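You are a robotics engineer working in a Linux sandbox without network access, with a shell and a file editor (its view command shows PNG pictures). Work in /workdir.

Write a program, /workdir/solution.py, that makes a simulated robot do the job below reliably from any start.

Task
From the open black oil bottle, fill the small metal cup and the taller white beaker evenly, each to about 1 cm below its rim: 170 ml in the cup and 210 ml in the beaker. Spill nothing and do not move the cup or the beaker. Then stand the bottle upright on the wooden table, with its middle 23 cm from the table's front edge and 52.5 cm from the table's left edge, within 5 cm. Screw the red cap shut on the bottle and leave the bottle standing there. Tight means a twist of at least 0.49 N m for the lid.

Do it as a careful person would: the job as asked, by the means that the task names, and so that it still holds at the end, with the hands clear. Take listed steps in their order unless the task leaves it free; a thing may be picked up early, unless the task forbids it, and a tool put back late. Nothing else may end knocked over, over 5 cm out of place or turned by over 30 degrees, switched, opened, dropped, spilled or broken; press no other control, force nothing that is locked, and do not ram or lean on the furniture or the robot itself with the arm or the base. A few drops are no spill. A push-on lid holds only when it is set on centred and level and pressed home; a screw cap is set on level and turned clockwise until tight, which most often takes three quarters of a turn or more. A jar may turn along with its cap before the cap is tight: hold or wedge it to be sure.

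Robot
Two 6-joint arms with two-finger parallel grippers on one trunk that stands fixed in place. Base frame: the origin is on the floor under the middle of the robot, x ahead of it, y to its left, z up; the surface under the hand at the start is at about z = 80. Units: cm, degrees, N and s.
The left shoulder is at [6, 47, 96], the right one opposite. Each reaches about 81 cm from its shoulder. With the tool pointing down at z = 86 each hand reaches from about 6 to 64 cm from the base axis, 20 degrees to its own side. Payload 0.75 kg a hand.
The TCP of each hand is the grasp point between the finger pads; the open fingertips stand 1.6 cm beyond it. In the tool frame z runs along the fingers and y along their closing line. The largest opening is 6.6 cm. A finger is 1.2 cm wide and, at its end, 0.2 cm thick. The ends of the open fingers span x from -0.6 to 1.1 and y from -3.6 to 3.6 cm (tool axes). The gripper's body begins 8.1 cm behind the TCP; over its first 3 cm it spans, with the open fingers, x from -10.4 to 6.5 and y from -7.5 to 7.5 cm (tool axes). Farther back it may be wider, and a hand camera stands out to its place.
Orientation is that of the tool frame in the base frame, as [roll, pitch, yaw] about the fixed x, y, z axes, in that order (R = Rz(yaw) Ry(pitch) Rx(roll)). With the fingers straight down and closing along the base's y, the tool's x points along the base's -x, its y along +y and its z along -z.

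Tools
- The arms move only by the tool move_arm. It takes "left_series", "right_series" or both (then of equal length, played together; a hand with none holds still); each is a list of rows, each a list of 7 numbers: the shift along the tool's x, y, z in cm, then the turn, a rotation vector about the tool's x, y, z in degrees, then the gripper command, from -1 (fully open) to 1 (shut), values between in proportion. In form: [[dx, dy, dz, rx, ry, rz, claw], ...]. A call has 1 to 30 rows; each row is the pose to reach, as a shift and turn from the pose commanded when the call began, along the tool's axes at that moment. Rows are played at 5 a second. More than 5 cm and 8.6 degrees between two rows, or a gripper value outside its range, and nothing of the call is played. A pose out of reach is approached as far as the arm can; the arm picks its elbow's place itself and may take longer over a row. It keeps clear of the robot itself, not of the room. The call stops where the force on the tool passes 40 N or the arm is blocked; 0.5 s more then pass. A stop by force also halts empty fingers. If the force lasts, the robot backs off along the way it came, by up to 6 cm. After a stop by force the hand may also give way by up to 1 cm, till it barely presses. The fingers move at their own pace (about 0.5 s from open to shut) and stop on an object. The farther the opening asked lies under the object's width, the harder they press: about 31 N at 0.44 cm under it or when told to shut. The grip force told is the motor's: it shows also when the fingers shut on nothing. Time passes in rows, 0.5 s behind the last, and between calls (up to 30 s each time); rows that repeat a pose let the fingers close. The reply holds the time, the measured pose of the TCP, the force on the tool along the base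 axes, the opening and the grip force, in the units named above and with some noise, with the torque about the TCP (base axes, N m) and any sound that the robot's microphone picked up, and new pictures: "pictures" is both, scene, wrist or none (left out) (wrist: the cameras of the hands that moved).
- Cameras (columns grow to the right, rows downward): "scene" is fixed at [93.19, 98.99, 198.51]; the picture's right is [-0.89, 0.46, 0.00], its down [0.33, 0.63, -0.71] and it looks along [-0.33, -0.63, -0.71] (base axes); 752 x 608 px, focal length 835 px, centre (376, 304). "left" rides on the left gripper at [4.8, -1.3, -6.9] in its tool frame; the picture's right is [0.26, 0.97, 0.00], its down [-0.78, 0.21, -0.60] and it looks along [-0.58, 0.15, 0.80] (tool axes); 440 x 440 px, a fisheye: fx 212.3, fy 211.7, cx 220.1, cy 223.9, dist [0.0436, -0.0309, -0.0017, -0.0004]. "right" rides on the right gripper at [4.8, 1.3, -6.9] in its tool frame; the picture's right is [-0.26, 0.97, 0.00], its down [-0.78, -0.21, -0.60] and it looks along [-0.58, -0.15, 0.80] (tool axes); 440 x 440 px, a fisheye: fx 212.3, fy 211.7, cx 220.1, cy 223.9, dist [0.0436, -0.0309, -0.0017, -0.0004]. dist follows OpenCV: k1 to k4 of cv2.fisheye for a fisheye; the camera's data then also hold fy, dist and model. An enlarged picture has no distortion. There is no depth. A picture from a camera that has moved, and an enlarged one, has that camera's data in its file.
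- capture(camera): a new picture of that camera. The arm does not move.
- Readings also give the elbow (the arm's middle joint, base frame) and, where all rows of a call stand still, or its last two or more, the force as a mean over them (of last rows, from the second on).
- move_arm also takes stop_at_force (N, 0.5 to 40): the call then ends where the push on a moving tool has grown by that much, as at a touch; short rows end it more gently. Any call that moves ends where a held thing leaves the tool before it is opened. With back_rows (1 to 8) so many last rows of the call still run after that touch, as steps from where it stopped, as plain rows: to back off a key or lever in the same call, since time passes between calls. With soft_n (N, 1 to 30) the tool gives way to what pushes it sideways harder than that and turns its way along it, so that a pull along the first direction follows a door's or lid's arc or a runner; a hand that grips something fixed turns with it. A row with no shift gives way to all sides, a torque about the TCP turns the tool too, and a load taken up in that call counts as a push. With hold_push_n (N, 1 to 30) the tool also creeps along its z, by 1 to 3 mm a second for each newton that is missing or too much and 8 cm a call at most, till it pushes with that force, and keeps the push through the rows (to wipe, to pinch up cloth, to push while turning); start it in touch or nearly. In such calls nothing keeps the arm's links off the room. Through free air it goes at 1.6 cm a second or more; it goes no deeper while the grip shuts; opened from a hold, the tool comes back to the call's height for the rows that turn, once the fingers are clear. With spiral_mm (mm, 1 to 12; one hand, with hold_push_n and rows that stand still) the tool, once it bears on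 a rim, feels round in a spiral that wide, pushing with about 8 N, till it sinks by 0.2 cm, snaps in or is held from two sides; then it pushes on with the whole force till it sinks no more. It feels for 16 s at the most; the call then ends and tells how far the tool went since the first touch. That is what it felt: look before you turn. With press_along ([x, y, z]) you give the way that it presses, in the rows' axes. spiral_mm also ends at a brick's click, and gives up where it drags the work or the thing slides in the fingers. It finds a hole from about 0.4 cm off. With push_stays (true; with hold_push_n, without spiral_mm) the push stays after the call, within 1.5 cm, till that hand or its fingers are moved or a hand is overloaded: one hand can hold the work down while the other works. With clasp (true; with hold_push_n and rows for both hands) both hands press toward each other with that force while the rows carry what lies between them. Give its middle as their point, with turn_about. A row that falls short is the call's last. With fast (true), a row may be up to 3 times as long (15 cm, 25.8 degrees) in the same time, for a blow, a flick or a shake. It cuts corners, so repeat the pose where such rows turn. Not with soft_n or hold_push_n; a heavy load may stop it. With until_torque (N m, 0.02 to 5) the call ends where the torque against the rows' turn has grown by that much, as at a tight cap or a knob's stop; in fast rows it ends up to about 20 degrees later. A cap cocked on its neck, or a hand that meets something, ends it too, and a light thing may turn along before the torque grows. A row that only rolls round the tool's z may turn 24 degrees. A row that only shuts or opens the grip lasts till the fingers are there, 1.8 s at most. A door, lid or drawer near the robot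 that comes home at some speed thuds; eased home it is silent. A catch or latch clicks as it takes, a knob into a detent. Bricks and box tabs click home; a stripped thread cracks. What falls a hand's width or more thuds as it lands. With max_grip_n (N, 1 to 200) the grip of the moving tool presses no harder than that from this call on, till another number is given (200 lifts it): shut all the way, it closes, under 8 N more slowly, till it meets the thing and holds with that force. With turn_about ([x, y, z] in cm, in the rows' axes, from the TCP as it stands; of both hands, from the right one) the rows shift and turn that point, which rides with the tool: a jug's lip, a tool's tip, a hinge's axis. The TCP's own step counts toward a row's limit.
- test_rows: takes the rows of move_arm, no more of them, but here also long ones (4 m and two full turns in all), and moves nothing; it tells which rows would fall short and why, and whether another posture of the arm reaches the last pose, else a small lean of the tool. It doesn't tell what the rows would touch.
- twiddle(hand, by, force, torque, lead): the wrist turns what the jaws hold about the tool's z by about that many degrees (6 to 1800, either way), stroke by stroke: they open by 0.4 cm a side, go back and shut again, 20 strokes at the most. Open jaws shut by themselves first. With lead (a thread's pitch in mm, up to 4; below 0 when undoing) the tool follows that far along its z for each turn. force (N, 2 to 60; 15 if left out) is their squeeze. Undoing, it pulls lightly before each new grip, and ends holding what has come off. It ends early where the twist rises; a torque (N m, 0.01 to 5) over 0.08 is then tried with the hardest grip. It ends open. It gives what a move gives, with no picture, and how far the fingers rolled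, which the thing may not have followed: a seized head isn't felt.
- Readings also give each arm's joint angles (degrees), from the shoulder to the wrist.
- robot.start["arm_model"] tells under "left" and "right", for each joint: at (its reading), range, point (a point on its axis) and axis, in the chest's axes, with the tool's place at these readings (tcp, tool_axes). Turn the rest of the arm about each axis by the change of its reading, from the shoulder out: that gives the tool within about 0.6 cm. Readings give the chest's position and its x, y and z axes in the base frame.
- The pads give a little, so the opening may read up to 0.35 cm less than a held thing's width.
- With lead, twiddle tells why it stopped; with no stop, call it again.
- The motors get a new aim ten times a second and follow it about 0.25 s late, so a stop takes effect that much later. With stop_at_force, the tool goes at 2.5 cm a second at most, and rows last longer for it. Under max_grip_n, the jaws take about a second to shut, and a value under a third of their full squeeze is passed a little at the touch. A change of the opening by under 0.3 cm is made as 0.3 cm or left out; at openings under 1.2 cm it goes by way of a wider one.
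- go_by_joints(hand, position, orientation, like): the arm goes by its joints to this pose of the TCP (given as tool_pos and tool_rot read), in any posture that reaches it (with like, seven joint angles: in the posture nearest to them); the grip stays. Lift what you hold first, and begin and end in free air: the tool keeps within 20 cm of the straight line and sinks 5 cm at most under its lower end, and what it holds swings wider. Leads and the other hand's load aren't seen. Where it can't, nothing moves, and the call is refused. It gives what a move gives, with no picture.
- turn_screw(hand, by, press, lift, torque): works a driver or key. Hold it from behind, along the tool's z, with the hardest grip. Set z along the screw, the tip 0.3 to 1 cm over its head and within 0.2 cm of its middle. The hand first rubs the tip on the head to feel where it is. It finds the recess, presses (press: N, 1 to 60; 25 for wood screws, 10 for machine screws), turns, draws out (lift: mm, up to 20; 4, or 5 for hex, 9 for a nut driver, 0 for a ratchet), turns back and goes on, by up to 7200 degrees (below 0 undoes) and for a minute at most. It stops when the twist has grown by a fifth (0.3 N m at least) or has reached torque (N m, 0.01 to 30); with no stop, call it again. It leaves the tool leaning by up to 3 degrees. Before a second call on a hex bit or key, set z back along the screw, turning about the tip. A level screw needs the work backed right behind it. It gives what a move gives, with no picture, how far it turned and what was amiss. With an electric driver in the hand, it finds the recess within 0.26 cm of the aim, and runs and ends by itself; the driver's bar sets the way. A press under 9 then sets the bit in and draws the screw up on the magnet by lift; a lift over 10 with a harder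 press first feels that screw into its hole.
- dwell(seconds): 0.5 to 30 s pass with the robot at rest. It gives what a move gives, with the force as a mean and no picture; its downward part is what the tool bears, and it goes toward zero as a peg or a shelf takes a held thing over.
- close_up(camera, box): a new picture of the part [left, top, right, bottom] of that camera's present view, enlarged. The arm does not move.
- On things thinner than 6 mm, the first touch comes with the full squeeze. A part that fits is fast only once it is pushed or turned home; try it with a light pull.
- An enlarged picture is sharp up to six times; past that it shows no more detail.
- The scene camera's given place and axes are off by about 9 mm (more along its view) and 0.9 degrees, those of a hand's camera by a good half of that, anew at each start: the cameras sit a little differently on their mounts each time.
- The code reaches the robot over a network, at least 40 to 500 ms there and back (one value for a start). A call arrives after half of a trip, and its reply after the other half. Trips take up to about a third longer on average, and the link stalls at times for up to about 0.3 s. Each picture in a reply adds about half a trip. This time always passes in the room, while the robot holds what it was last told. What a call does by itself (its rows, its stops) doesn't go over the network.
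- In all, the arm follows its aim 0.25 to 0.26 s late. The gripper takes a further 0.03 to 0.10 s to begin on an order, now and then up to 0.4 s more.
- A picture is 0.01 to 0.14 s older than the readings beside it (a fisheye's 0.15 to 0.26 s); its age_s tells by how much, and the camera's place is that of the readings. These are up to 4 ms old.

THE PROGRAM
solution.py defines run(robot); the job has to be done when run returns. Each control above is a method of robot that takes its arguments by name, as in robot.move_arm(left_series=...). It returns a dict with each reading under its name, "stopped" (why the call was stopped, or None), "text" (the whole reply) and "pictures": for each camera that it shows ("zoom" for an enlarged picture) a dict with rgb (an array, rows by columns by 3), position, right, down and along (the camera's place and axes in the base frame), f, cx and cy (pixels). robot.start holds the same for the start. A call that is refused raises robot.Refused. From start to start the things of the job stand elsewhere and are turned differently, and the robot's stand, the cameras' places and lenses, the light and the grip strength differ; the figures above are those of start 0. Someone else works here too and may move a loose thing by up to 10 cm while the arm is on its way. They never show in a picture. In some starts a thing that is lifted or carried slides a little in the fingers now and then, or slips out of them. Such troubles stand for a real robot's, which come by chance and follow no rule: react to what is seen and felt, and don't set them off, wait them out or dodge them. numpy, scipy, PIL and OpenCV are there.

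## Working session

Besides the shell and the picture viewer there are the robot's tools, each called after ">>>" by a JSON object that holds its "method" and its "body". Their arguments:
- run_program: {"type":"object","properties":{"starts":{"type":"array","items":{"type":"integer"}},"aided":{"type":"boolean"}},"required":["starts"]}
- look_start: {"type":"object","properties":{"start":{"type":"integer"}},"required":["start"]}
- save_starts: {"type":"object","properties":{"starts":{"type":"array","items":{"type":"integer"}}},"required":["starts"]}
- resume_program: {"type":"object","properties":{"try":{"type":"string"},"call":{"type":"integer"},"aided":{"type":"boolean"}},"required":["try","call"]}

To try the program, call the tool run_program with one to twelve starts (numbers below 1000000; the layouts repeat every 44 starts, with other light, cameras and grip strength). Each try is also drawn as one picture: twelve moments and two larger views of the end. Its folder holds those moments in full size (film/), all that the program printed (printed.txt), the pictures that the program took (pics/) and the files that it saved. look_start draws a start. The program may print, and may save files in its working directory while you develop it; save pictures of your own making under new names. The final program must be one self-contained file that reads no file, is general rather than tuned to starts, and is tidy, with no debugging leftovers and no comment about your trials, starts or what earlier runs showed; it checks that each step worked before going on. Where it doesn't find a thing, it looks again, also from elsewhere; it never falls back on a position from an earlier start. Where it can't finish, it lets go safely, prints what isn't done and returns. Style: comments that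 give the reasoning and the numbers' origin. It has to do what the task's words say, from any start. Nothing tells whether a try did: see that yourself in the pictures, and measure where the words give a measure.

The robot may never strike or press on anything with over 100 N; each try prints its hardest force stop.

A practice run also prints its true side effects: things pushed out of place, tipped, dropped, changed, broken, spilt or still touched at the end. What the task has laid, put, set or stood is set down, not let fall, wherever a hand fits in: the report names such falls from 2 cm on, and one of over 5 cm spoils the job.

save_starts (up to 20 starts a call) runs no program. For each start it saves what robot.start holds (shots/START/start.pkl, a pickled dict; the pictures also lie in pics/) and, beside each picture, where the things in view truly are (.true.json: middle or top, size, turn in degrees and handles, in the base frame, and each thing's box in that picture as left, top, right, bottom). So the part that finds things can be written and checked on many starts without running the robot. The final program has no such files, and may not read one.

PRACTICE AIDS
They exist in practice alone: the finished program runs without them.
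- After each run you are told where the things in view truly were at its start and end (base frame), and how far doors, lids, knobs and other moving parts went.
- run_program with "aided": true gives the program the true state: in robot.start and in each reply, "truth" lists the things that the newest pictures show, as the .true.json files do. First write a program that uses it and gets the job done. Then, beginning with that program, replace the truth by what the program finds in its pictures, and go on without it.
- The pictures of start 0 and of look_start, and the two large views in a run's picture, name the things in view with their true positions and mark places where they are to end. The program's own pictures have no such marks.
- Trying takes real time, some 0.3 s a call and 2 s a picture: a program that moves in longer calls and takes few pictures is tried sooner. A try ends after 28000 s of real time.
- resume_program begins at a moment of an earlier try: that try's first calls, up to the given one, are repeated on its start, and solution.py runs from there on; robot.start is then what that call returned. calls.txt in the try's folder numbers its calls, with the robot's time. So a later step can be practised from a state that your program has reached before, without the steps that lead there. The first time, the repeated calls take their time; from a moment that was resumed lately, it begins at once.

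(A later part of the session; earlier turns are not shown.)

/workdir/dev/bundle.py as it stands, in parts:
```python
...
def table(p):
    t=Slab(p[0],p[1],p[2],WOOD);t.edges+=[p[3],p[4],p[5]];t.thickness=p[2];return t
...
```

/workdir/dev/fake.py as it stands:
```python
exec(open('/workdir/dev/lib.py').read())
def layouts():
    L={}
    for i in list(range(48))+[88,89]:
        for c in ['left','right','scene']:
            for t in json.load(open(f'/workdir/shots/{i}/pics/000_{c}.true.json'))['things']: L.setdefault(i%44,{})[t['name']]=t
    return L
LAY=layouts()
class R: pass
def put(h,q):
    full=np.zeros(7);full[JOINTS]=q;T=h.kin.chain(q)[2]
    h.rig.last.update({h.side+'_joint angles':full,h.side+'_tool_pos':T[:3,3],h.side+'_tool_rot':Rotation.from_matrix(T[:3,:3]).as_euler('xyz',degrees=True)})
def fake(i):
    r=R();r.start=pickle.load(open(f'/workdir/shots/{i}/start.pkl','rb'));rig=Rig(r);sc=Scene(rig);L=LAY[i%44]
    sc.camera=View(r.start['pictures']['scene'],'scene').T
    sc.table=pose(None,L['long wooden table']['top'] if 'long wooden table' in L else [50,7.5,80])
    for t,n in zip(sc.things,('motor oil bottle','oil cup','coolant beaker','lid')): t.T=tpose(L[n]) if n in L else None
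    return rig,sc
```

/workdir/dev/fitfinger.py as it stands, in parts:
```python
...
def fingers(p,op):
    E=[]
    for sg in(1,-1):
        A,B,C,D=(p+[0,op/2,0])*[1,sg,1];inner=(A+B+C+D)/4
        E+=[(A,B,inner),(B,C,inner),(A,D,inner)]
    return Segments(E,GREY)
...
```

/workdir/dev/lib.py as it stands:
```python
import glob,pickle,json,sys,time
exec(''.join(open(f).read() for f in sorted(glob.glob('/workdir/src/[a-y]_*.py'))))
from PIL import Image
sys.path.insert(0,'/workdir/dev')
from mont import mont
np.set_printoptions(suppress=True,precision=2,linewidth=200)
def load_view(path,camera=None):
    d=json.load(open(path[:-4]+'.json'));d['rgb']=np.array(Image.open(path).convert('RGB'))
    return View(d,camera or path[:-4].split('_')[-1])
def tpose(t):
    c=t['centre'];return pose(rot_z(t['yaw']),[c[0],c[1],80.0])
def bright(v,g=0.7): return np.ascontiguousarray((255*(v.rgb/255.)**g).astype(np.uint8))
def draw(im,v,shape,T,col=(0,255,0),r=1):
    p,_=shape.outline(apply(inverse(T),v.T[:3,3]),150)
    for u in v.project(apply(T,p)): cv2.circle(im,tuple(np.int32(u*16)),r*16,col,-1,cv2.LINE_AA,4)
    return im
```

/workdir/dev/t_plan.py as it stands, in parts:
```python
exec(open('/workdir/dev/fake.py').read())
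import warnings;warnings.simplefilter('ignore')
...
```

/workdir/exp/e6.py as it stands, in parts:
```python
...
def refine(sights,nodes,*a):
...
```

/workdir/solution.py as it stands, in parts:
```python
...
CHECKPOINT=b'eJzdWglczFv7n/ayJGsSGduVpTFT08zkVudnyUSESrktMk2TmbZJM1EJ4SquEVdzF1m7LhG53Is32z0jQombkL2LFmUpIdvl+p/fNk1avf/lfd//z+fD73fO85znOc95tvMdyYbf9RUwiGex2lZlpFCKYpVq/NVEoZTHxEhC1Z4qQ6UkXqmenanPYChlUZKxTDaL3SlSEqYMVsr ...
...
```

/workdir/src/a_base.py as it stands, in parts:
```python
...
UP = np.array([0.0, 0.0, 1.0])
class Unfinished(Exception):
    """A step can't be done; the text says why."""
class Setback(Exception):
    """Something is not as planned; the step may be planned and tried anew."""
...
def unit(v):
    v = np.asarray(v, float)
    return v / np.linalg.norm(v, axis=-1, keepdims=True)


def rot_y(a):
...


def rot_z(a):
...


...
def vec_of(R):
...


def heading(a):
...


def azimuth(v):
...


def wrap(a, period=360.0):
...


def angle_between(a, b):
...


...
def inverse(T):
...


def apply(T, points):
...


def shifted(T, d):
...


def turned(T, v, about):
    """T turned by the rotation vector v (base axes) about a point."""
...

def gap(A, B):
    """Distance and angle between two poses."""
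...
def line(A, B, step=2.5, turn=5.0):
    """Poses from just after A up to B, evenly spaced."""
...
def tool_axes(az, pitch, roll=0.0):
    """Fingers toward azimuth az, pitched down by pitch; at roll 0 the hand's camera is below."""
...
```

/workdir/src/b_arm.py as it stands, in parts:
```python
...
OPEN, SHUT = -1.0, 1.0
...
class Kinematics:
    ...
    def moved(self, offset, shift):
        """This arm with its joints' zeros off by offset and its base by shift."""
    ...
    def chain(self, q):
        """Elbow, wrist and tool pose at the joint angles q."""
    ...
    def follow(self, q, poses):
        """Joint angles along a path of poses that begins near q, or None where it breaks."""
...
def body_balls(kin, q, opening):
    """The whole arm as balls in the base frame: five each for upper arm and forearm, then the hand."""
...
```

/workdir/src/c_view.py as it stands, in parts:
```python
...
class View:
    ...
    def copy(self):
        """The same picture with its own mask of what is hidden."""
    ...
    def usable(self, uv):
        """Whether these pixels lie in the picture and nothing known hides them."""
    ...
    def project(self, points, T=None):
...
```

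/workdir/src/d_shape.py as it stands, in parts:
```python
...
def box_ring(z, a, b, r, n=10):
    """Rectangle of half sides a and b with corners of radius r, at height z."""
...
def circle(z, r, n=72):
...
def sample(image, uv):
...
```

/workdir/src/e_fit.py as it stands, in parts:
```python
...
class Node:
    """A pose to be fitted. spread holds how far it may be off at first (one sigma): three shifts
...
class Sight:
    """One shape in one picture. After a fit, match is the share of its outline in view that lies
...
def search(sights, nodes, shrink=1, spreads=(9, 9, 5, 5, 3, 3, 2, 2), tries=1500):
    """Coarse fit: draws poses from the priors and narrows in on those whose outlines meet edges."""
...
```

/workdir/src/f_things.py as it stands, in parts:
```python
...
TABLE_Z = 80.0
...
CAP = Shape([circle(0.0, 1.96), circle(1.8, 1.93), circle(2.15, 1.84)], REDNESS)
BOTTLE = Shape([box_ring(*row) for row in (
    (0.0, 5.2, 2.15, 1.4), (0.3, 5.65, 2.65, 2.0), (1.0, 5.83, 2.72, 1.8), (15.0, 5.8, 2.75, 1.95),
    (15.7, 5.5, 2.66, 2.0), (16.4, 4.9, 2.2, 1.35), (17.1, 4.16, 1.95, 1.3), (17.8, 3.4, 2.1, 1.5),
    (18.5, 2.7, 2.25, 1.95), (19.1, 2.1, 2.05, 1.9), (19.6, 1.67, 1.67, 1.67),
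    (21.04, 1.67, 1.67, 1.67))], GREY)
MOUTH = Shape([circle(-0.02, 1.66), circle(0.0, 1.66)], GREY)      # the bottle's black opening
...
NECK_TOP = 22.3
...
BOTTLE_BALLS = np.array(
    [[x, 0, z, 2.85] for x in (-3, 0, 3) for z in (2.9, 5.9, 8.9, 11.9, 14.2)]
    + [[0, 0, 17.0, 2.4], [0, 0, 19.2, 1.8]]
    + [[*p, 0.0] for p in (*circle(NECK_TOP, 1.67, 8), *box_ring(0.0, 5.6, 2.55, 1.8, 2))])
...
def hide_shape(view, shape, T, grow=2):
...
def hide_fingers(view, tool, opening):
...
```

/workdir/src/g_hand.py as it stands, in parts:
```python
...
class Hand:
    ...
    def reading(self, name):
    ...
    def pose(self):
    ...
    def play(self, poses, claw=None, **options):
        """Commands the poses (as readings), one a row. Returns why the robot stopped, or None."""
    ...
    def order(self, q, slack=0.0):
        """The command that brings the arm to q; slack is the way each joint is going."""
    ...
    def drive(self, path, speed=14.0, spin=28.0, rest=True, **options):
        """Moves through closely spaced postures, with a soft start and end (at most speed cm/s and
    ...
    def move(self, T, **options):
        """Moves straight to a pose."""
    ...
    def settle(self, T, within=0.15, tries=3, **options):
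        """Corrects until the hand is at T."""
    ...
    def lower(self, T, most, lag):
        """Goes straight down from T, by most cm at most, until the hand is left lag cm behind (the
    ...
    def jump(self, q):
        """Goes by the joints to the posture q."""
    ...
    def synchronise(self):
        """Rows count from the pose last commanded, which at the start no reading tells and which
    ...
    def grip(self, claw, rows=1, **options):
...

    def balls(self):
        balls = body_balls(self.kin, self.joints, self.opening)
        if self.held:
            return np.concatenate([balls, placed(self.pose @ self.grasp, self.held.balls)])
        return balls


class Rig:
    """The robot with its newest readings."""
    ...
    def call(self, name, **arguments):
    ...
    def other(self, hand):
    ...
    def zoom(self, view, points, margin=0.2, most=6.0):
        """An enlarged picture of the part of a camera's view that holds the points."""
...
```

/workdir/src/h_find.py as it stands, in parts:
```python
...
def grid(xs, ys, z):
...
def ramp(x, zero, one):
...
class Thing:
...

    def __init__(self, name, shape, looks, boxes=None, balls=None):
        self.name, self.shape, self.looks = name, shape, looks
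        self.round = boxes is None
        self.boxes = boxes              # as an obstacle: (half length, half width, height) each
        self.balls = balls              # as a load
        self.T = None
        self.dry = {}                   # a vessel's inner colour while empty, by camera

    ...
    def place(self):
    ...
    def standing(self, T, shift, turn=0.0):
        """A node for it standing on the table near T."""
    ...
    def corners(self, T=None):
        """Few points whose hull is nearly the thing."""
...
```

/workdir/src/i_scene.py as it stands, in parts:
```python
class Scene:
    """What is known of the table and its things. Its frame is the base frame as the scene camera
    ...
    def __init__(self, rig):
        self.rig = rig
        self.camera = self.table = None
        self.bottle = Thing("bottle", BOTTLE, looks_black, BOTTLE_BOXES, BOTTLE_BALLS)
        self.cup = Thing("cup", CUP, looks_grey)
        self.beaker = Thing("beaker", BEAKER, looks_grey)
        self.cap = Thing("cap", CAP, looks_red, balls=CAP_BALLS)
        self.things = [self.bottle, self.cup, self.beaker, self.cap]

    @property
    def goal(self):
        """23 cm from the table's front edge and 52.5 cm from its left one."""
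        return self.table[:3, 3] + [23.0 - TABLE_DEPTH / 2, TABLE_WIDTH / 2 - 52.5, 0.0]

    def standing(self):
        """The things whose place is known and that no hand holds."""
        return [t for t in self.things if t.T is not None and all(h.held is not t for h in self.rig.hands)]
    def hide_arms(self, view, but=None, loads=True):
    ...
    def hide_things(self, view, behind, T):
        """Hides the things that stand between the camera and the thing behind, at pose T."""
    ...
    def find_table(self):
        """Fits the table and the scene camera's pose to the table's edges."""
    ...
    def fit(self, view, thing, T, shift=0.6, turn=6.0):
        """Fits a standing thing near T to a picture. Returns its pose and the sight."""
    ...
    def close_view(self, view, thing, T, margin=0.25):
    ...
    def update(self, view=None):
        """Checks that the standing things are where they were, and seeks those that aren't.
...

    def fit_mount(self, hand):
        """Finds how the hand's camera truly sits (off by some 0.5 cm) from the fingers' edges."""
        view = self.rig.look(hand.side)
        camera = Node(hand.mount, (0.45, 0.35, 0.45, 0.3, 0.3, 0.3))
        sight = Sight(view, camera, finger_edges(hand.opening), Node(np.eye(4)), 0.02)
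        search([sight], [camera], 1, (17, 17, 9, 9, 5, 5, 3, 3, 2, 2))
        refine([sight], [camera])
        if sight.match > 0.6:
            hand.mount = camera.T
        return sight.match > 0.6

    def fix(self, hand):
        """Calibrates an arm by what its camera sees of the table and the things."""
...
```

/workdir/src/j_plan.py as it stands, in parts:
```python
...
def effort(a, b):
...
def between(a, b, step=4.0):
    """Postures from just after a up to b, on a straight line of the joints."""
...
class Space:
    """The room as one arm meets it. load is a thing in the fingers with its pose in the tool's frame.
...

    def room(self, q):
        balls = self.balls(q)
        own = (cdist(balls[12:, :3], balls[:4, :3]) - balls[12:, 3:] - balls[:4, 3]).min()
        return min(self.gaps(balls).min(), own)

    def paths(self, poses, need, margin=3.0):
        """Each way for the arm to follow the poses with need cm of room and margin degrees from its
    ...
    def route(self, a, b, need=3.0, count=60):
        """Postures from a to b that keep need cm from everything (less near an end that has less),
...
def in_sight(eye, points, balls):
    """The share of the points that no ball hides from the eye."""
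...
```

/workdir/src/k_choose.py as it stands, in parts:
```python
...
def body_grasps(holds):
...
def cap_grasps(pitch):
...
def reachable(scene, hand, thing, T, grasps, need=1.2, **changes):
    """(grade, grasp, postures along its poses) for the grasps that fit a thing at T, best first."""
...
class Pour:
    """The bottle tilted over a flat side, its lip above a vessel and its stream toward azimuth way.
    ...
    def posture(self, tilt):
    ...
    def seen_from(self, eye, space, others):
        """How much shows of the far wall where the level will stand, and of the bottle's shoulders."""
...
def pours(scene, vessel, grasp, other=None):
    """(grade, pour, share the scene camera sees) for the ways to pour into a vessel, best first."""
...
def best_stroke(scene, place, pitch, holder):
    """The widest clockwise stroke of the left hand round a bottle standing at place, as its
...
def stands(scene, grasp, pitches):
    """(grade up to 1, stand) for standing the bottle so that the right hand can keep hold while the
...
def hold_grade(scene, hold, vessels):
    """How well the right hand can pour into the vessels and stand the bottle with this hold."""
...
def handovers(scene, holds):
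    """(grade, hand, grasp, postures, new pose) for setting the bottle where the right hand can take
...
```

```bash
cd /workdir && cat > src/l_work.py <<'EOF'
# ---------------------------------------------------------------------------------------------
# Going, looking, taking and setting down
# ---------------------------------------------------------------------------------------------

def attempt(step, *arguments, tries=6):
    """Does a step, anew after each setback. A step plans from whatever state it finds."""
    for _ in range(tries):
        try:
            return step(*arguments)
        except Setback as setback:
            why = setback
            log('SETBACK', step.__name__, why)  #DBG
    raise Unfinished(str(why))


def watch(scene, view=None):
    if moved := scene.update(view):
        raise Setback(f"the {moved[0].name} is not where it was")


def go_along(hand, path, **options):
    if stopped := hand.drive(path, **options):
        raise Setback(f"the {hand.side} arm stopped: {stopped}")


def travel(scene, hand, postures):
    """Goes to the first of the postures to which there is a way, and returns its number. Things
    may be moved meanwhile, so it looks after each leg, and legs are short near the things."""
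    space = Space(scene, hand, hand.opening, hand.held and (hand.held, hand.grasp))
    for number, goal in enumerate(postures):
        if way := space.route(hand.joints, goal):
            break
    else:
        raise Setback(f"the {hand.side} arm finds no way")
    log('travel', hand.side, number, len(way), goal.round())  #DBG
    hand.touching = False
    while way:
        tools = np.array([hand.kin.chain(q)[2][:3, 3] for q in [hand.joints] + way])
        length = np.cumsum(np.linalg.norm(np.diff(tools, axis=0), axis=1))
        near = np.array([space.nearest_thing(q) for q in way]) < 10.0
        n = max(1, int(np.argmax(np.append((length > 14.0) & near, True))))
        go_along(hand, way[:n])
        way = way[n:]
        watch(scene)
    return number


def park(scene, hand):
    """Takes a hand, with what it holds, to its own side, where it hides least from the scene camera."""
    rig, options = scene.rig, []
    space = Space(scene, hand, hand.opening, hand.held and (hand.held, hand.grasp))
    sights = np.array([apply(t.T, t.shape.middle) for t in scene.standing()] + [scene.goal + 20.0 * UP]
                      + list(apply(scene.table, grid([-22, 0, 20], [-35, -20, -5, 10], 3.0)).reshape(-1, 3)))
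    for outward in (-20.0, 5.0, 30.0):
        az = outward * np.sign(hand.kin.shoulder[1])
        R = tool_axes(az, 70.0)
        if hand.held:
            R = rot_z(az - azimuth(hand.pose[:3, 2])) @ hand.pose[:3, :3]
        T = pose(R, hand.kin.shoulder + 27.0 * heading(az) + 40.0 * UP + hand.kin.hand * R[:, 2] * [1, 1, 1])
        for (q,), _ in space.paths([T], 2.0):
            seen = in_sight(scene.camera[:3, 3], sights, space.balls(q))
            options.append((seen - abs(outward - 5.0) / 500 - effort(hand.joints, q) / 5000, q))
    postures = [q for _, q in sorted(options, key=lambda o: -o[0])]
    if not postures or effort(hand.joints, postures[0]) > 10.0:
        travel(scene, hand, postures)


def lookouts(scene, hand, target, other=None):
    """(grade, posture) from which a hand's camera has a point in view beyond the fingers."""
    space, found = Space(scene, hand, other=other), []
    for pitch, distance in ((75, 30), (60, 22), (60, 34), (45, 28), (45, 42)):
        for skew in (0, -35, 35, -70, 70):
            R = tool_axes(azimuth(target - hand.kin.shoulder) + skew, pitch)
            found += [(grade - effort(hand.joints, q) / 500, q)
                      for (q,), grade in space.paths([pose(R, target - distance * R[:, 2])], 4.0)]
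    return sorted(found, key=lambda f: -f[0])


def look_at(scene, hand, target):
    """Takes a hand to where it sees a point, and calibrates it there. Returns whether it could."""
    postures = [q for _, q in lookouts(scene, hand, target)[:4]]
    if postures:
        travel(scene, hand, postures)
    return bool(postures) and scene.fix(hand)


def locate(scene, needed):
    """Sees to it that the places of the needed things are known: by the scene camera, then with
    the arms out of its way, then by the hands' cameras from several sides."""
    def lost():
        return [t for t in needed if t.T is None]

    scene.update()
    hands = [h for h in scene.rig.hands[::-1] if not h.touching]
    for hand in hands:
        if lost():
            park(scene, hand)
    spots = apply(scene.table, [[-18, 5, 0], [-15, -25, 0], [10, -20, 0], [8, 8, 0]])
    for hand in hands:
        if lost() and not hand.held:
            for spot in spots:
                if lost() and look_at(scene, hand, spot):
                    scene.update(scene.view(hand))
            park(scene, hand)
    if lost():
        raise Unfinished(f"the {lost()[0].name} is not to be seen standing on the table")


def survey(scene):
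    """Finds the table and the things, and calibrates the arms."""
    rig = scene.rig
    for hand in rig.hands:
        hand.synchronise()
        any(scene.fit_mount(hand) for _ in range(3))
    if not scene.find_table():      # the arms may hide it: draw them up and back
        for hand in rig.hands:
            hand.jump(np.array([0.0, -35.0, 100.0, 0.0, 90.0, 0.0]))
        if not scene.find_table():
            raise Unfinished("the table is not to be seen")
    scene.update()
    for hand in rig.hands:
        spots = (scene.goal + [0, y, 0] for y in (0.0, -15.0, 15.0))
        if not scene.fix(hand) and not any(attempt(look_at, scene, hand, spot) for spot in spots):
            raise Unfinished(f"the {hand.side} hand's camera doesn't make out the table")


def sight(scene, hand, thing):
    """Where a standing thing is by the hand's own camera, which is what counts for that hand."""
    scene.fix(hand)
    view = scene.view(hand)
    if thing.round:
        view = scene.close_view(view, thing, thing.T, 0.6)
    else:
        scene.hide_things(view, thing, thing.T)
    T, seen = scene.fit(view, thing, thing.T, 0.5, 2.5)
    log('sight', thing.name, round(seen.match, 2), round(seen.shown, 2), (T - thing.T)[:2, 3].round(2), round(gap(T, thing.T)[1], 1))  #DBG
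    if seen.match < 0.5 or seen.shown < 0.25 or gap(T, thing.T)[0] > 1.5:
        thing.T = None
        raise Setback(f"the {hand.side} hand doesn't see the {thing.name} where it was")
    return T


def take(scene, hand, thing, ways):
    """Takes a standing thing by the first of the ways (grade, grasp, postures) that can be reached,
    and lifts it 2 cm. Returns the grasp."""
    if hand.claw != OPEN:
        hand.grip(OPEN, 2)
    grasp = ways[travel(scene, hand, [path[-1] for _, _, path in ways])][1]
    T = sight(scene, hand, thing)
    at, entry = T @ grasp.tool, T[:3, :3] @ grasp.entry
    hand.settle(shifted(at, -0.8 * entry))
    watch(scene)
    stopped = hand.move(at, speed=5.0) or hand.settle(at, 0.25)
    st(hand, 'at', thing)  #DBG
    if not stopped:
        hand.grip(SHUT, 4)
    st(hand, 'shut', thing)  #DBG
    if stopped or abs(hand.opening - grasp.width) > 0.45:
        release(hand, entry)
        thing.T = None
        raise Setback(f"the fingers did not close well on the {thing.name}")
    # Closing centres the thing between the pads and squares it to them; the rest stays as it was.
    off = inverse(hand.pose) @ at
    hand.hold(thing, pose(rot_y(vec_of(off[:3, :3])[1]), off[:3, 3] * [1, 0, 1]) @ inverse(grasp.tool))
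    for _ in range(3):
        if hand.pose[2, 3] < at[2, 3] + 1.5:
            hand.move(shifted(at, 2.0 * UP), speed=3.0)
    st(hand, 'lifted', thing)  #DBG
    check_hold(hand)
    return grasp


def check_hold(hand):
    if hand.held and hand.opening < hand.width - 0.6:
        thing = hand.let_go()
        thing.T = None
        raise Setback(f"the {thing.name} slipped out of the fingers")


def release(hand, entry):
    """Opens the hand and draws it back the way it came in."""
    hand.touching = True
    here = hand.pose
    hand.let_go()
    hand.move(shifted(here, -entry), speed=5.0)
    hand.touching = False


def set_down(scene, hand, T):
    """Stands the held thing at T, from a little above it, and opens the hand."""
    thing, above = hand.held, shifted(T @ inverse(hand.grasp), 1.2 * UP)
    hand.move(above, speed=5.0)
    hand.settle(above, 0.3)
    check_hold(hand)
    sunk = hand.lower(above, 4.0, 0.9)
    st(hand, f'down {sunk:.2f}', thing)  #DBG
    if sunk > 3.8:
        raise Setback(f"the {thing.name} doesn't meet the table")
    hand.let_go()
    thing.T = T


def shift_bottle(scene, holds):
    """Sets the bottle where the right hand can take it by one of the holds."""
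    bottle = scene.bottle
    options = handovers(scene, holds)
    if not options:
        raise Unfinished("no hand finds a way to take the bottle")
    grade, hand, grasp, path, B = options[0]
    log('handover', round(grade, 2), hand.side, grasp.hold, B[:2, 3], azimuth(B[:3, 0]))  #DBG
    park(scene, scene.rig.other(hand))
    take(scene, hand, bottle, [(grade, grasp, path)])
    here = hand.pose @ hand.grasp
    tools = [T @ inverse(hand.grasp) for T in line(here, shifted(B, 2.0 * UP), 1.0, 2.0)]
    if carry := hand.kin.follow(hand.joints, tools):
        hand.drive(carry, speed=6.0, spin=20.0)
    check_hold(hand)
    here = hand.pose @ hand.grasp
    B = pose(rot_z(azimuth(here[:3, 0])), [*here[:2, 3], TABLE_Z])
    set_down(scene, hand, B)
    release(hand, B[:3, :3] @ grasp.entry)
    if hand is scene.rig.left:
        park(scene, hand)
    bottle.T = None


def hold_bottle(scene, vessels):
    """Gets the bottle into the right hand, by a hold that serves for these vessels and for standing it."""
    hand, bottle = scene.rig.right, scene.bottle
    check_hold(hand)
    for shifts in range(4):
        if hand.held:
            return
        locate(scene, [bottle, scene.cup, scene.beaker])
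        grades = {hold: hold_grade(scene, hold, vessels) for hold in BODY_HOLDS}
        holds = [hold for hold in BODY_HOLDS if grades[hold] > max(-2.0, max(grades.values()) - 0.2)]
        if not holds:
            raise Unfinished("the right arm can't reach to pour or to stand the bottle")
        ways = reachable(scene, hand, bottle, bottle.T, body_grasps(holds), other=NOBODY)
        ways = sorted((way for way in ways if way[0] > (-1.0 if shifts > 1 else 0.2)),
                      key=lambda way: -grades[way[1].hold] - 0.5 * way[0])
        log('holds', grades, [(round(w[0], 2), w[1].hold) for w in ways])  #DBG
        if ways:
            park(scene, scene.rig.left)
            take(scene, hand, bottle, ways[:4])
        else:
            locate(scene, scene.things)
            shift_bottle(scene, holds)
    if not hand.held:
        raise Unfinished("the right hand finds no way to take the bottle")
EOF
cat > src/m_pour.py <<'EOF'
# ---------------------------------------------------------------------------------------------
# Pouring
# ---------------------------------------------------------------------------------------------

# The inside of each vessel: height of its floor, and radius at the floor and at the rim.
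INSIDES = {"cup": (0.15, 2.67, 3.15), "beaker": (0.3, 2.85, 3.19)}
OIL_DENSITY = 0.00087   # kg per ml


def inner_radius(vessel, z):
    floor, low, high = INSIDES[vessel.name]
    return low + (high - low) * (z - floor) / (vessel.shape.height - floor)


def volume_at(vessel, z):
    floor, low, _ = INSIDES[vessel.name]
    r = inner_radius(vessel, z)
    return math.pi * (z - floor) * (low * low + low * r + r * r) / 3


def far_wall(view, vessel):
    """The inner wall that faces the camera, unrolled: the rows' heights from the rim down, the
    colours, and which of them are in view."""
    eye, height = view.T[:3, 3] - vessel.place, vessel.shape.height
    z = np.arange(height - 0.2, 0.6, -0.03)
    around = np.array([heading(azimuth(-eye) + a) for a in range(-72, 73, 3)])
    points = inner_radius(vessel, z)[:, None, None] * around + z[:, None, None] * UP
    at_rim = points + (eye - points) * ((height - z) / (eye[2] - z))[:, None, None]
    uv = view.project(points + vessel.place)
    seen = view.usable(uv) & (np.linalg.norm(at_rim[..., :2], axis=2) < inner_radius(vessel, height) - 0.15)
    return z, sample(cv2.GaussianBlur(view.pixels, (0, 0), 0.8), uv), seen


def oil_level(view, vessel):
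    """The height of the oil, 0 while none shows, or None if too little of the wall is in view.
    Oil takes out the blue: it leaves under half the share of it that the dry wall has."""
    z, colours, seen = far_wall(view, vessel)
    dump('wall', vessel.name, view.camera, z, colours, seen)  #DBG
    if seen[(z > z[0] - 2.0) & (z < z[0] - 0.5)].sum(1).min() < 7:
        return None
    blue = (colours[..., 2] + 2) / (colours[..., :2].mean(2) + 2)
    dry = vessel.dry.setdefault(view.camera, np.median(blue[:20][seen[:20]]))
    wet = (2 * ramp(blue / dry, 0.78, 0.52) - 1) * seen
    # The level parts the wall best into dry above and wet below; the stream wets only a strip.
    below = np.cumsum(wet.sum(1)[::-1])[::-1]
    return z[below.argmax()] + 0.015 if below.max() > 40 else 0.0


class Gauge:
    """Watches a pour through the scene camera or the left hand's: the vessel, the bottle above
    it and the level, all in one enlarged picture."""

    def __init__(self, scene, vessel, hand):
        self.scene, self.vessel = scene, vessel
        self.whole = scene.view(hand)
        self.turn = 1.0 if hand else 0.15   # how far the camera may point otherwise than thought

    def read(self):
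        """Returns the volume in the vessel (0 while none shows), and corrects the hand's grasp."""
        scene, vessel, hand = self.scene, self.vessel, self.scene.rig.right
        check_hold(hand)
        bottle = hand.pose @ hand.grasp
        shoulder = apply(bottle, box_ring(14.0, 5.8, 2.75, 1.9, 2))
        view = scene.rig.zoom(self.whole, np.concatenate([vessel.corners(), shoulder]), 0.05)
        scene.hide_arms(view, vessel.top, loads=False)
        bare = view.copy()
        scene.hide_things(view, vessel, vessel.T)
        hide_shape(view, BOTTLE, bottle, 5)
        # The camera is turned to fit the vessel, so that bottle and vessel are right to each other.
        camera = Node(view.T, (0, 0, 0) + (self.turn,) * 3)
        sight = Sight(view, camera, vessel.shape, Node(vessel.T), 0.03)
        search([sight], [camera], 2, (9, 5, 5, 3, 3, 2), 300)
        refine([sight], [camera])
        if sight.match < 0.45 or sight.shown < 0.25:
            vessel.T = None
            raise Setback(f"the {vessel.name} is not to be seen under the bottle")
        bare.T = view.T
        slid = scene.track(hand, bare)
        hide_shape(view, BOTTLE, hand.pose @ hand.grasp, 4)
        level = oil_level(view, vessel)
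        log(f'  gauge v {sight.match:.2f} {sight.shown:.2f} cam {(camera.x * camera.spread)[3:].round(2)} b {slid} level {level}')  #DBG
        if level is None:
            raise Setback(f"the inside of the {vessel.name} is hidden")
        return volume_at(vessel, level) if level else 0.0


def tilt_to(hand, pour, start, end, spin):
    """Turns the bottle about its lip from one tilt to another."""
    tilts = np.linspace(start, end, 2 + int(abs(end - start) / 2.5))[1:]
    bottles = [pour.bottle(t, np.interp(t, Pour.TILTS, pour.heights)) for t in tilts]
    path = hand.kin.follow(hand.joints, [B @ inverse(hand.grasp) for B in bottles])
    return hand.drive(path or [pour.posture(t) for t in tilts], spin=spin)


def approach(scene, vessel):
    """Brings the upright bottle over a vessel. Returns the pour and the gauge that watches it."""
    rig = scene.rig
    options = pours(scene, vessel, rig.right.grasp, NOBODY)
    plain = [pour for _, pour, seen in options if seen >= 0.45][:8]
    log('pours', vessel.name, [(round(g, 2), p.way, p.side, round(s, 2), round(p.heights[17], 1)) for g, p, s in options[:6]])  #DBG
    if plain:
        park(scene, rig.left)
        pour = plain[travel(scene, rig.right, [pour.path[0] for pour in plain])]
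        return pour, Gauge(scene, vessel, None)
    # The arm or the bottle would hide the level from the scene camera: the left hand looks on.
    space = Space(scene, rig.right, BODY_WIDTH, (scene.bottle, rig.right.grasp))
    for _, pour, _ in options[:8]:
        swept = np.concatenate([space.balls(q) for q in pour.path[::3]])
        posts = [(grade + 2.0 * seen, q) for grade, q in lookouts(scene, rig.left, vessel.top, swept)
                 if (seen := pour.seen_from((rig.left.kin.chain(q)[2] @ rig.left.mount)[:3, 3], space, NOBODY)) >= 0.45]
        if posts:
            travel(scene, rig.right, [pour.path[0]])
            travel(scene, rig.left, [q for _, q in sorted(posts, key=lambda p: -p[0])[:4]])
            scene.fix(rig.left)
            return pour, Gauge(scene, vessel, rig.left)
    raise Unfinished(f"there is no way to pour into the {vessel.name} and see its level")


# Measured by pouring with a steady tilt: each degree brings some 38 ml more above the lip, and
# E ml above the lip run out at E * E / 770 ml/s.
ML_PER_DEGREE, OUTFLOW = 38.0, 770.0


def run_in(scene, pour, gauge, tilt, volume):
    """Tilts on from a tilt at which nothing flows, until the vessel is about to hold volume.
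    Yields each tilt before going there."""
    hand, history = scene.rig.right, []
    while tilt < Pour.TILTS[-1]:
        now = gauge.read()
        history.append((scene.rig.last["time"], now))
        shown = [h for h in history[-3:] if h[1] > 0]
        cycle = history[-1][0] - history[-2][0] if len(history) > 1 else 2.5
        flow = max(0.0, np.polyfit(*zip(*shown), 1)[0]) if len(shown) > 1 else 0.0
        log(f'  t {history[-1][0]:.1f} tilt {tilt:.2f} read {angle_between((hand.pose @ hand.grasp)[:3, 2], UP):.2f} V {now:.1f} Q {flow:.1f}', lip_error(scene, pour))  #DBG
        # What is on its way, and what runs until the bottle is back, makes some 1.5 s of flow.
        if now + flow * (1.5 + 0.5 * cycle) >= volume - 1.0:
            return
        step = 0.2 * cycle      # while nothing shows: the flow then never passes 8 ml/s
        if len(shown) > 1:
            wanted = np.clip((volume - now) / (4.0 + 2.0 * cycle), 1.5, 6.0)
            more = math.sqrt(wanted * OUTFLOW) - math.sqrt(flow * OUTFLOW)
            step = np.clip((0.5 * more + flow * cycle) / ML_PER_DEGREE, -0.5, step)
        yield tilt + step
        tilt += step
    raise Unfinished("the bottle is empty")


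def fill(scene, vessel, volume, later):
    """Fills a vessel to within 6 ml of a volume; later are the vessels still to come."""
    hand = scene.rig.right
    hold_bottle(scene, [vessel] + later)
    locate(scene, [scene.cup, scene.beaker])
    pour, gauge = approach(scene, vessel)
    tilt = 0.0

    def turn(to, spin):
        nonlocal tilt
        stopped = tilt_to(hand, pour, tilt, to, spin)
        tilt = to
        if stopped:
            raise Setback(f"the right arm stopped: {stopped}")

    try:
        # The grasp is checked twice while it is still safe to do so.
        for safe in (scene.dry_tilt - 25.0, scene.dry_tilt - 4.0):
            turn(safe, 18.0)
            gauge.read()
        for _ in range(4):
            turn(scene.dry_tilt, 8.0)
            for to in run_in(scene, pour, gauge, tilt, volume):
                turn(to, 8.0)
            scene.dry_tilt = tilt - 3.0
            turn(tilt - 7.0, 25.0)
            scene.rig.call("dwell", seconds=2.5)    # the stream ends, the last drops fall
            now = gauge.read()
            log('settled', vessel.name, round(now, 1))  #DBG
            if now > volume - 6.0:
                break
        hand.load -= OIL_DENSITY * now
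    finally:
        if hand.held:
            tilt_to(hand, pour, tilt, 0.0, 20.0)
    if abs(now - volume) > 15.0:
        print(f"The {vessel.name} holds about {now:.0f} ml instead of {volume:.0f}.")
EOF
cat > src/n_cap.py <<'EOF'
# ---------------------------------------------------------------------------------------------
# Standing the bottle and screwing the cap on
# ---------------------------------------------------------------------------------------------

def fetch_cap(scene):
    """Gets the cap into the left hand, at a pitch with which it can then be screwed on."""
    rig, cap = scene.rig, scene.cap
    check_hold(rig.left)
    if rig.left.held:
        return
    locate(scene, [cap])
    ways = {pitch: reachable(scene, rig.left, cap, cap.T, cap_grasps(pitch), other=NOBODY)
            for pitch in CAP_PITCHES}
    pitches = sorted((p for p in CAP_PITCHES if ways[p]), key=lambda p: ways[p][0][0] < 0.3)
    if rig.right.touching:      # the bottle stands already
        pitches = [p for p in pitches if len(best_stroke(scene, scene.neck, p, rig.right.balls())) > 4]
    else:
        pitches = [stand.pitch for _, stand in stands(scene, rig.right.grasp, pitches)]
    if not pitches:
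        raise Unfinished("the left hand can't both take the cap and screw it on")
    ways = reachable(scene, rig.left, cap, cap.T, cap_grasps(pitches[0]))
    if not ways or ways[0][0] < 0.3 and not rig.right.touching:
        park(scene, rig.right)
        ways = reachable(scene, rig.left, cap, cap.T, cap_grasps(pitches[0]))
    log('cap', pitches[0], [round(w[0], 2) for w in ways[:4]])  #DBG
    take(scene, rig.left, cap, ways[:6])


def cap_pitch(hand):
    return angle_between(inverse(hand.grasp)[:3, 2], UP) - 90.0


def stand_bottle(scene):
    """Stands the bottle at its goal, with the right hand keeping hold of it. The cap is picked up
    before, while nothing stands in the left hand's way."""
    rig, hand, bottle = scene.rig, scene.rig.right, scene.bottle
    hold_bottle(scene, [])
    fetch_cap(scene)
    park(scene, rig.left)
    options = [stand for _, stand in stands(scene, hand.grasp, [cap_pitch(rig.left)])[:6]]
    if not options:
        raise Unfinished("there is no way to stand the bottle and reach its neck")
    stand = options[travel(scene, hand, [stand.path[0] for stand in options])]
    log('stand', (stand.T[:3, 3] - scene.goal).round(1), azimuth(stand.T[:3, 0]))  #DBG
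    go_along(hand, between(hand.joints, stand.path[1]), speed=8.0)
    watch(scene)
    view = scene.rig.zoom(scene.view(), bottle.corners(hand.pose @ hand.grasp), 0.1)
    scene.hide_arms(view, stand.T[:3, 3], loads=False)
    log('track', scene.track(hand, view))  #DBG
    set_down(scene, hand, stand.T)
    # Let go, it stands flat on its bottom; taken again, it stays so.
    hand.grip(SHUT, 4)
    st(hand, 'regrip', bottle)  #DBG
    if abs(hand.opening - BODY_WIDTH) > 0.45:
        release(hand, stand.T[:3, :3] @ inverse(hand.grasp)[:3, 2] * [9, 9, 0])
        bottle.T = None
        raise Setback("the bottle is not between the fingers")
    hand.held, hand.grasp = bottle, inverse(hand.pose) @ stand.T


def sight_mouth(scene):
    """The middle of the bottle's mouth by the left hand's camera, which in the same picture also
    corrects how the cap lies in the fingers."""
    rig, hand = scene.rig, scene.rig.left
    mouth = pose(None, scene.neck + BOTTLE.height * UP)
    whole = scene.view(hand)
    points = np.concatenate([scene.cap.corners(hand.pose @ hand.grasp), apply(mouth, circle(0.0, 2.6, 8))])
    view = rig.zoom(whole, points, 0.1)
    hide_fingers(view, hand.pose, hand.opening)
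    slid = scene.track(hand, view)
    hide_shape(view, CAP, hand.pose @ hand.grasp, 4)
    node = Node(mouth, (0.6, 0.6, 0.4, 0.5, 0.5, 0))
    seen = Sight(view, Node(view.T), MOUTH, node, 0.01)
    search([seen], [node], 3, (9, 9, 5, 5, 3, 3, 2, 2), 800)
    refine([seen], [node])
    log('mouth', round(seen.match, 2), round(seen.shown, 2), (node.T - mouth)[:3, 3].round(2), 'cap', slid)  #DBG
    if seen.match < 0.5 or seen.shown < 0.5:
        raise Setback("the left hand doesn't see the bottle's mouth")
    return node.T[:3, 3]


def seat_cap(scene, stroke):
    """Sets the cap level on the neck, at the start of the stroke."""
    hand = scene.rig.left
    start = hand.kin.chain(stroke[0])[2]

    def level_cap(point):
        """The hand's pose with the cap level and the middle of its lower edge at a point."""
        tool = inverse(hand.grasp)
        return pose(rot_z(azimuth(start[:3, 2]) - azimuth(tool[:3, 2])), point) @ tool

    above = hand.kin.follow(stroke[0], line(start, level_cap(scene.neck + (NECK_TOP + 2.5) * UP)))
    travel(scene, hand, above[-1:] if above else [])
    scene.fix(hand)
    # The cap drops on from 0.2 cm off at most; where it misses, the places around are tried.
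    for miss in [np.zeros(3)] + [0.25 * heading(a) for a in (0, 120, 240, 60, 180, 300)]:
        check_hold(hand)
        for _ in range(3):
            over = level_cap(sight_mouth(scene) + miss + (NECK_TOP - BOTTLE.height + 0.8) * UP)
            d, a = gap(hand.pose, over)
            hand.settle(over, 0.08, 4)
            if d < 1.0 and a < 3.0:
                break
        st(hand, 'over', scene.cap)  #DBG
        sunk = hand.lower(over, 2.8, 0.6)
        st(hand, f'sunk {sunk:.2f}', scene.cap)  #DBG
        if sunk > 0.8 + 0.65 * (NECK_TOP - SEATED):
            return
        hand.move(over, speed=3.0)
        hand.touching = False
    raise Setback("the cap doesn't go onto the neck")


def screw_cap(scene, stroke):
    """Turns the seated cap clockwise, stroke by stroke, until it is tight."""
    hand, holder = scene.rig.left, scene.rig.right
    span, total, strained = 7.5 * (len(stroke) - 1), 0.0, 0.0
    axis, start = (hand.pose @ hand.grasp)[:3, 3], hand.pose

    def turn(a, b, down, spin):
        angles = np.linspace(a, b, 2 + int(abs(b - a) / 2.5))[1:]
        poses = [shifted(turned(start, -angle * UP, axis), -down * UP) for angle in angles]
        path = hand.kin.follow(hand.joints, poses)
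        if path is None:
            raise Setback("the left arm can't follow the cap round")
        go_along(hand, path, spin=spin)

    while total < 900.0:
        free = holder.reading("torque")[2]
        steps = np.linspace(0.0, span, 1 + math.ceil(span / 15.0))
        for a, b in zip(steps, steps[1:]):
            turn(a, b, 0.7, 20.0)
            total += b - a
            twist = free - holder.reading("torque")[2]
            strained = strained + b - a if twist > 0.35 else 0.0
            st(hand, f'turn {total:.0f} twist {twist:.2f} own {hand.reading("torque")[2]}', scene.cap)  #DBG
            if twist > 0.9 or strained >= 29.0:
                return total
        hand.grip(-0.8, 2)
        turn(span, 0.0, 0.1, 35.0)
        hand.settle(start, 0.15)
        hand.grip(SHUT, 3)
        if abs(hand.opening - CAP_WIDTH) > 0.45:
            raise Setback("the cap is not between the fingers")
        start[2, 3] = min(start[2, 3], max(hand.pose[2, 3], start[2, 3] - 0.1))
    raise Setback("the cap turns without getting tight")


def close_bottle(scene):
    rig = scene.rig
    fetch_cap(scene)
    stroke = best_stroke(scene, scene.neck, cap_pitch(rig.left), body_balls(rig.right.kin, rig.right.joints, BODY_WIDTH))
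    log('stroke', len(stroke), cap_pitch(rig.left))  #DBG
    if len(stroke) < 4:
        raise Unfinished("the left hand has no room to turn the cap")
    seat_cap(scene, stroke)
    screw_cap(scene, stroke)
    release(rig.left, 3.0 * rig.left.pose[:3, 2] - 3.0 * UP)
EOF
cat > src/z_run.py <<'EOF'
def run(robot):
    scene = Scene(Rig(robot))
    rig = scene.rig
    dbg_begin(scene)  #DBG
    try:
        survey(scene)
        report(scene)  #DBG
        attempt(fill, scene, scene.cup, 170.0, [scene.beaker])
        save(scene, 'cup')  #DBG
        attempt(fill, scene, scene.beaker, 210.0, [])
        save(scene, 'beaker')  #DBG
        attempt(stand_bottle, scene)
        save(scene, 'stood')  #DBG
        attempt(close_bottle, scene)
        hand = rig.right
        release(hand, 10.0 * unit(hand.pose[:3, 2] * [1, 1, 0]) - UP)
        scene.view()  #DBG
        log('DONE', rig.last['time'])  #DBG
    except Unfinished as why:
        print(f"Not done: {why}.")
        log('UNFINISHED', why)  #DBG
EOF
python3 - <<'EOF'
def sub(path,a,b,n=1):
    s=open(path).read()
    assert a in s,(path,a)
    open(path,'w').write(s.replace(a,b,n))
sub('src/g_hand.py','''    def balls(self):''','''    def hold(self, thing, grasp):
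        self.held, self.grasp, self.width = thing, grasp, self.opening
        self.taken, self.slide = grasp, np.zeros(6)
        self.load = thing.weight

    def let_go(self):
        """Opens the fingers, with the command set to where the unloaded arm stays put."""
        thing, self.held, self.load = self.held, None, 0.0
        self.play([self.order(self.joints)], claw=self.claw)
        self.grip(OPEN, 2)
        return thing

    def balls(self):''')
sub('src/h_find.py','''boxes=None, balls=None):''','''boxes=None, balls=None, weight=0.0):''')
sub('src/h_find.py','''        self.balls = balls              # as a load
''','''        self.balls, self.weight = balls, weight     # as a load
''')
sub('src/i_scene.py','BOTTLE_BOXES, BOTTLE_BALLS)','BOTTLE_BOXES, BOTTLE_BALLS, 0.6)')
sub('src/i_scene.py','''        self.things = [self.bottle, self.cup, self.beaker, self.cap]
''','''        self.things = [self.bottle, self.cup, self.beaker, self.cap]
        self.dry_tilt = 74.0            # up to this tilt nothing runs out of the bottle

    @property
    def neck(self):
        """The point on the table under the neck of the bottle that the right hand steadies."""
        hand = self.rig.right
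        return np.append(apply(hand.pose @ hand.grasp, NECK_TOP * UP)[:2], TABLE_Z)
''')
sub('src/i_scene.py','''    def fit_mount(self''','''    def track(self, hand, view):
        """Corrects a hand's grasp by a picture of what it holds. The thing can slide along the pads
        and swing about the closing line; across the pads only the arm's own small error remains."""
        tool, thing = hand.pose, hand.held
        across = 0.05 if hand.side == view.camera else 0.25
        node = Node(tool @ hand.taken, (0.7, across, 0.7, 0, 5.0, 0), apply(inverse(hand.taken), PADS), tool[:3, :3])
        node.x = hand.slide.copy()
        sight = Sight(view, Node(view.T), thing.shape, node, 0.03 if thing.round else 0.1)
        refine([sight], [node])
        if sight.match < 0.6:
            ppcm = view.f[0] / np.linalg.norm(tool[:3, 3] - view.T[:3, 3])
            search([sight], [node], max(1, round(ppcm / 8)), (9, 9, 5, 5, 3, 3, 2), 800)
            refine([sight], [node])
        if sight.match > 0.45 and sight.shown > 0.15:
            hand.slide, hand.grasp = node.x, inverse(tool) @ node.T
        return round(sight.match, 2), round(sight.shown, 2), (node.x * node.spread).round(2)

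    def fit_mount(self''')
sub('src/j_plan.py','''    def room(self, q):''','''    def nearest_thing(self, q):
        balls = self.balls(q)
        return min([99.0] + [(t.distance(balls[:, :3], T) - balls[:, 3]).min() for t, T in self.places.items()])

    def room(self, q):''')
EOF
cat > exp/common.py <<'EOF'
import pickle,time,base64,zlib
LOG=open('log.txt','w')
np.set_printoptions(suppress=True, linewidth=200)
DBG={}
NAMES={'bottle':'bottle','cup':'cup','beaker':'beaker','cap':'lid'}
def log(*a):
    rig=DBG.get('rig')
    print(f"[{CALLS[0]} {rig.last['time'] if rig else 0:.0f}]",*a,file=LOG,flush=True)
def truth(rig, name):
    return rig.__dict__.get('known', {}).get(name)
def tpos(rig, name):
    t = truth(rig, name)
    return None if t is None else np.array(t.get('centre', t.get('top')))
def frame_off(sc):
    tt=truth(sc.rig,'table')
    return sc.table[:3,3]-tt['top'] if tt and sc.table is not None else np.zeros(3)
def st(h,tag,thing=None):
    rig=h.rig
    b=truth(rig,NAMES[thing.name]) if thing else {}
    log(tag,h.side[0],'tcp',h.pose[:3,3].round(2),'op',h.opening,h.reading('grasp_force'),*[v for k,v in (b or {}).items() if k not in('name','size','box','foot_top_z')], rig.last['stopped'] or '')
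def report(sc):
    rig=sc.rig; off=frame_off(sc); log('off',off.round(2),'cam',sc.camera[:3,3].round(),[h.errors.round(1) for h in rig.hands])
    for t in sc.things:
        p=tpos(rig,NAMES[t.name])
        log(t.name,None if t.T is None else t.place[:2].round(2),None if p is None or t.T is None else (t.place-off-p)[:2].round(2), '' if t.round or t.T is None or p is None else round(wrap(azimuth(t.T[:3,0])-truth(rig,'bottle')['yaw'],180),1))
def lip_error(sc,pour):
    h=sc.rig.right; lip=apply(h.pose@h.grasp,[0,1.55*pour.side,NECK_TOP]); b=truth(sc.rig,'bottle')
    return (rot_z(-pour.way)@(lip-pour.vessel.top)).round(2), b and (b['centre'],b.get('tilt'))
WALLS=open('walls.pkl','wb')
def dump(*a):
    pickle.dump((CALLS[0],)+tuple(x.astype(np.float16) if isinstance(x,np.ndarray) and x.dtype==np.float32 else x for x in a),WALLS);WALLS.flush()
CALLS=[0]
_call=Rig.call
def _counted(self,name,**a):
    r=_call(self,name,**a); CALLS[0]+=1
    known=self.__dict__.setdefault('known',{})
    for t in r.get('truth') or []:
        for n in ('bottle','cup','beaker','lid','wooden table'):
            if n in t['name'] and t['name'].split()[-1]==n.split()[-1]:
                n=n.split()[-1]; old=known.get(n); known[n]=t
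                sc=DBG.get('scene'); held=[NAMES[h.held.name] for h in self.hands if h.held]
                if old and 'centre' in t and n not in held and not old.get('held') and np.linalg.norm(np.subtract(t['centre'],old['centre']))>0.6: log('   TRUTH moved',n,old['centre'],t['centre'],t.get('yaw'),t.get('tilt'),[h.pose[:3,3].round() for h in self.hands])
                t['held']=n in held
    extra=[x for x in r['text'].split('\n') if x and not x.startswith(('left_','right_','time','chest','left joints','truth','picture','Picture'))] if name not in('capture','close_up') else []
    if extra or r.get('stopped'): log('   TEXT',name,r.get('stopped'),[e[:200] for e in extra])
    return r
Rig.call=_counted
def dbg_begin(sc):
    DBG['rig']=sc.rig;DBG['scene']=sc
def save(sc,tag,**extra):
    rig=sc.rig; rig.call('dwell',seconds=0.5)
    light=lambda d:{k:v for k,v in d.items() if k!='pictures'}
    start=light(rig.robot.start); start['pictures']={s:{**rig.robot.start['pictures'][s],'rgb':np.zeros((8,8,3),np.uint8)} for s in('left','right')}
    d=dict(start=start,last=light(rig.last),call=CALLS[0],scene={k:v for k,v in sc.__dict__.items() if not isinstance(v,(Rig,Thing)) and k!='things'},things=[{k:t.__dict__[k] for k in('T','dry','weight')} for t in sc.things],extra=extra,known=rig.__dict__.get('known',{}),
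      hands=[{k:(v.name if k=='held' and v else v) for k,v in h.__dict__.items() if k not in('rig','kin','nominal')} for h in rig.hands])
    open(f'ck_{tag}_{CALLS[0]}.txt','w').write("CHECKPOINT="+repr(base64.b64encode(zlib.compress(pickle.dumps(d))))+"\n"); log('saved',tag,CALLS[0])
def restore(robot):
    d=pickle.loads(zlib.decompress(base64.b64decode(CHECKPOINT)))
    class Old: start=d['start']
    rig=Rig(Old); rig.last=d['last']; rig.known=d['known']; CALLS[0]=d['call']
    class Proxy:
        start=d['start']
        def __getattr__(s,n): return getattr(robot,n)
    rig.robot=Proxy(); sc=Scene(rig); sc.__dict__.update(d['scene'])
    for t,T in zip(sc.things,d['things']): t.__dict__.update(T)
    for h,s in zip(rig.hands,d['hands']):
        h.__dict__.update(s); h.kin=h.nominal.moved(h.errors[:6],h.errors[6:]); h.held=getattr(sc,s['held']) if s['held'] else None
    dbg_begin(sc)
    return sc
EOF
sed -i "s/^exec(''.join/log=lambda *a:None\ndump=log\nexec(''.join/" dev/lib.py
cat > dev/t_park.py <<'EOF'
exec(open('/workdir/dev/fake.py').read())
import warnings;warnings.simplefilter('ignore')
def travel(sc,h,ps):
    sp=Space(sc,h);print(h.side,[(q.round(),h.kin.chain(q)[2][:3,3].round(),None if (w:=sp.route(h.joints,q)) is None else len(w)) for q in ps[:2]]);put(h,ps[0])
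for i in (0,2,26,45):
    rig,sc=fake(i)
    for h in rig.hands: park(sc,h)
    print([(round(g,2),rig.left.kin.chain(q)[2][:3,3].round()) for g,q in lookouts(sc,rig.left,sc.cup.top)[:4]])
EOF
python3 dev/t_park.py; ./build.sh exp/common.py src/z_run.py
```

```text
right [(array([ -5., -14.,  86.,   0.,  88.,   0.]), array([ 40., -50., 117.]), 22), (array([ 20., -14.,  86.,   0.,  88.,   0.]), array([ 38., -35., 117.]), 12)]
left [(array([ -5., -14.,  86.,   0.,  88.,   0.]), array([ 40.,  50., 117.]), 27), (array([ 20., -14.,  86.,   0.,  88.,   0.]), array([ 38.,  35., 117.]), 18)]
[(0.8, array([ 35.,   7., 117.])), (0.77, array([ 41.,  -1., 107.]))]
right [(array([ -5., -14.,  86.,   0.,  88.,   0.]), array([ 40., -50., 117.]), 26), (array([ 20., -14.,  86.,   0.,  88.,   0.]), array([ 38., -35., 117.]), 16)]
left [(array([ -5., -14.,  86.,   0.,  88.,   0.]), array([ 40.,  50., 117.]), 23), (array([ 20., -14.,  86.,   0.,  88.,   0.]), array([ 38.,  35., 117.]), 13)]
[(0.81, array([ 47.,  10., 117.])), (0.76, array([ 55.,   3., 107.]))]
right [(array([ -5., -14.,  86.,   0.,  88.,   0.]), array([ 40., -50., 117.]), 27), (array([ 20., -14.,  86.,   0.,  88.,   0.]), array([ 38., -35., 117.]), 17)]
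left [(array([ -5., -14.,  86.,   0.,  88.,   0.]), array([ 40.,  50., 117.]), 17), (array([-30., -14.,  86.,   0.,  88.,   0.]), array([ 35.,  64., 117.]), 7)]
[(0.81, array([ 42.,   7., 117.])), (0.76, array([ 49.,  -0., 107.]))]
right [(array([ -5., -14.,  86.,   0.,  88.,   0.]), array([ 40., -50., 117.]), 26), (array([ 20., -14.,  86.,   0.,  88.,   0.]), array([ 38., -35., 117.]), 16)]
left [(array([-30., -14.,  86.,   0.,  88.,   0.]), array([ 35.,  64., 117.]), 4), (array([ -5., -14.,  86.,   0.,  88.,   0.]), array([ 40.,  50., 117.]), 14)]
[]
2302 solution.py
```

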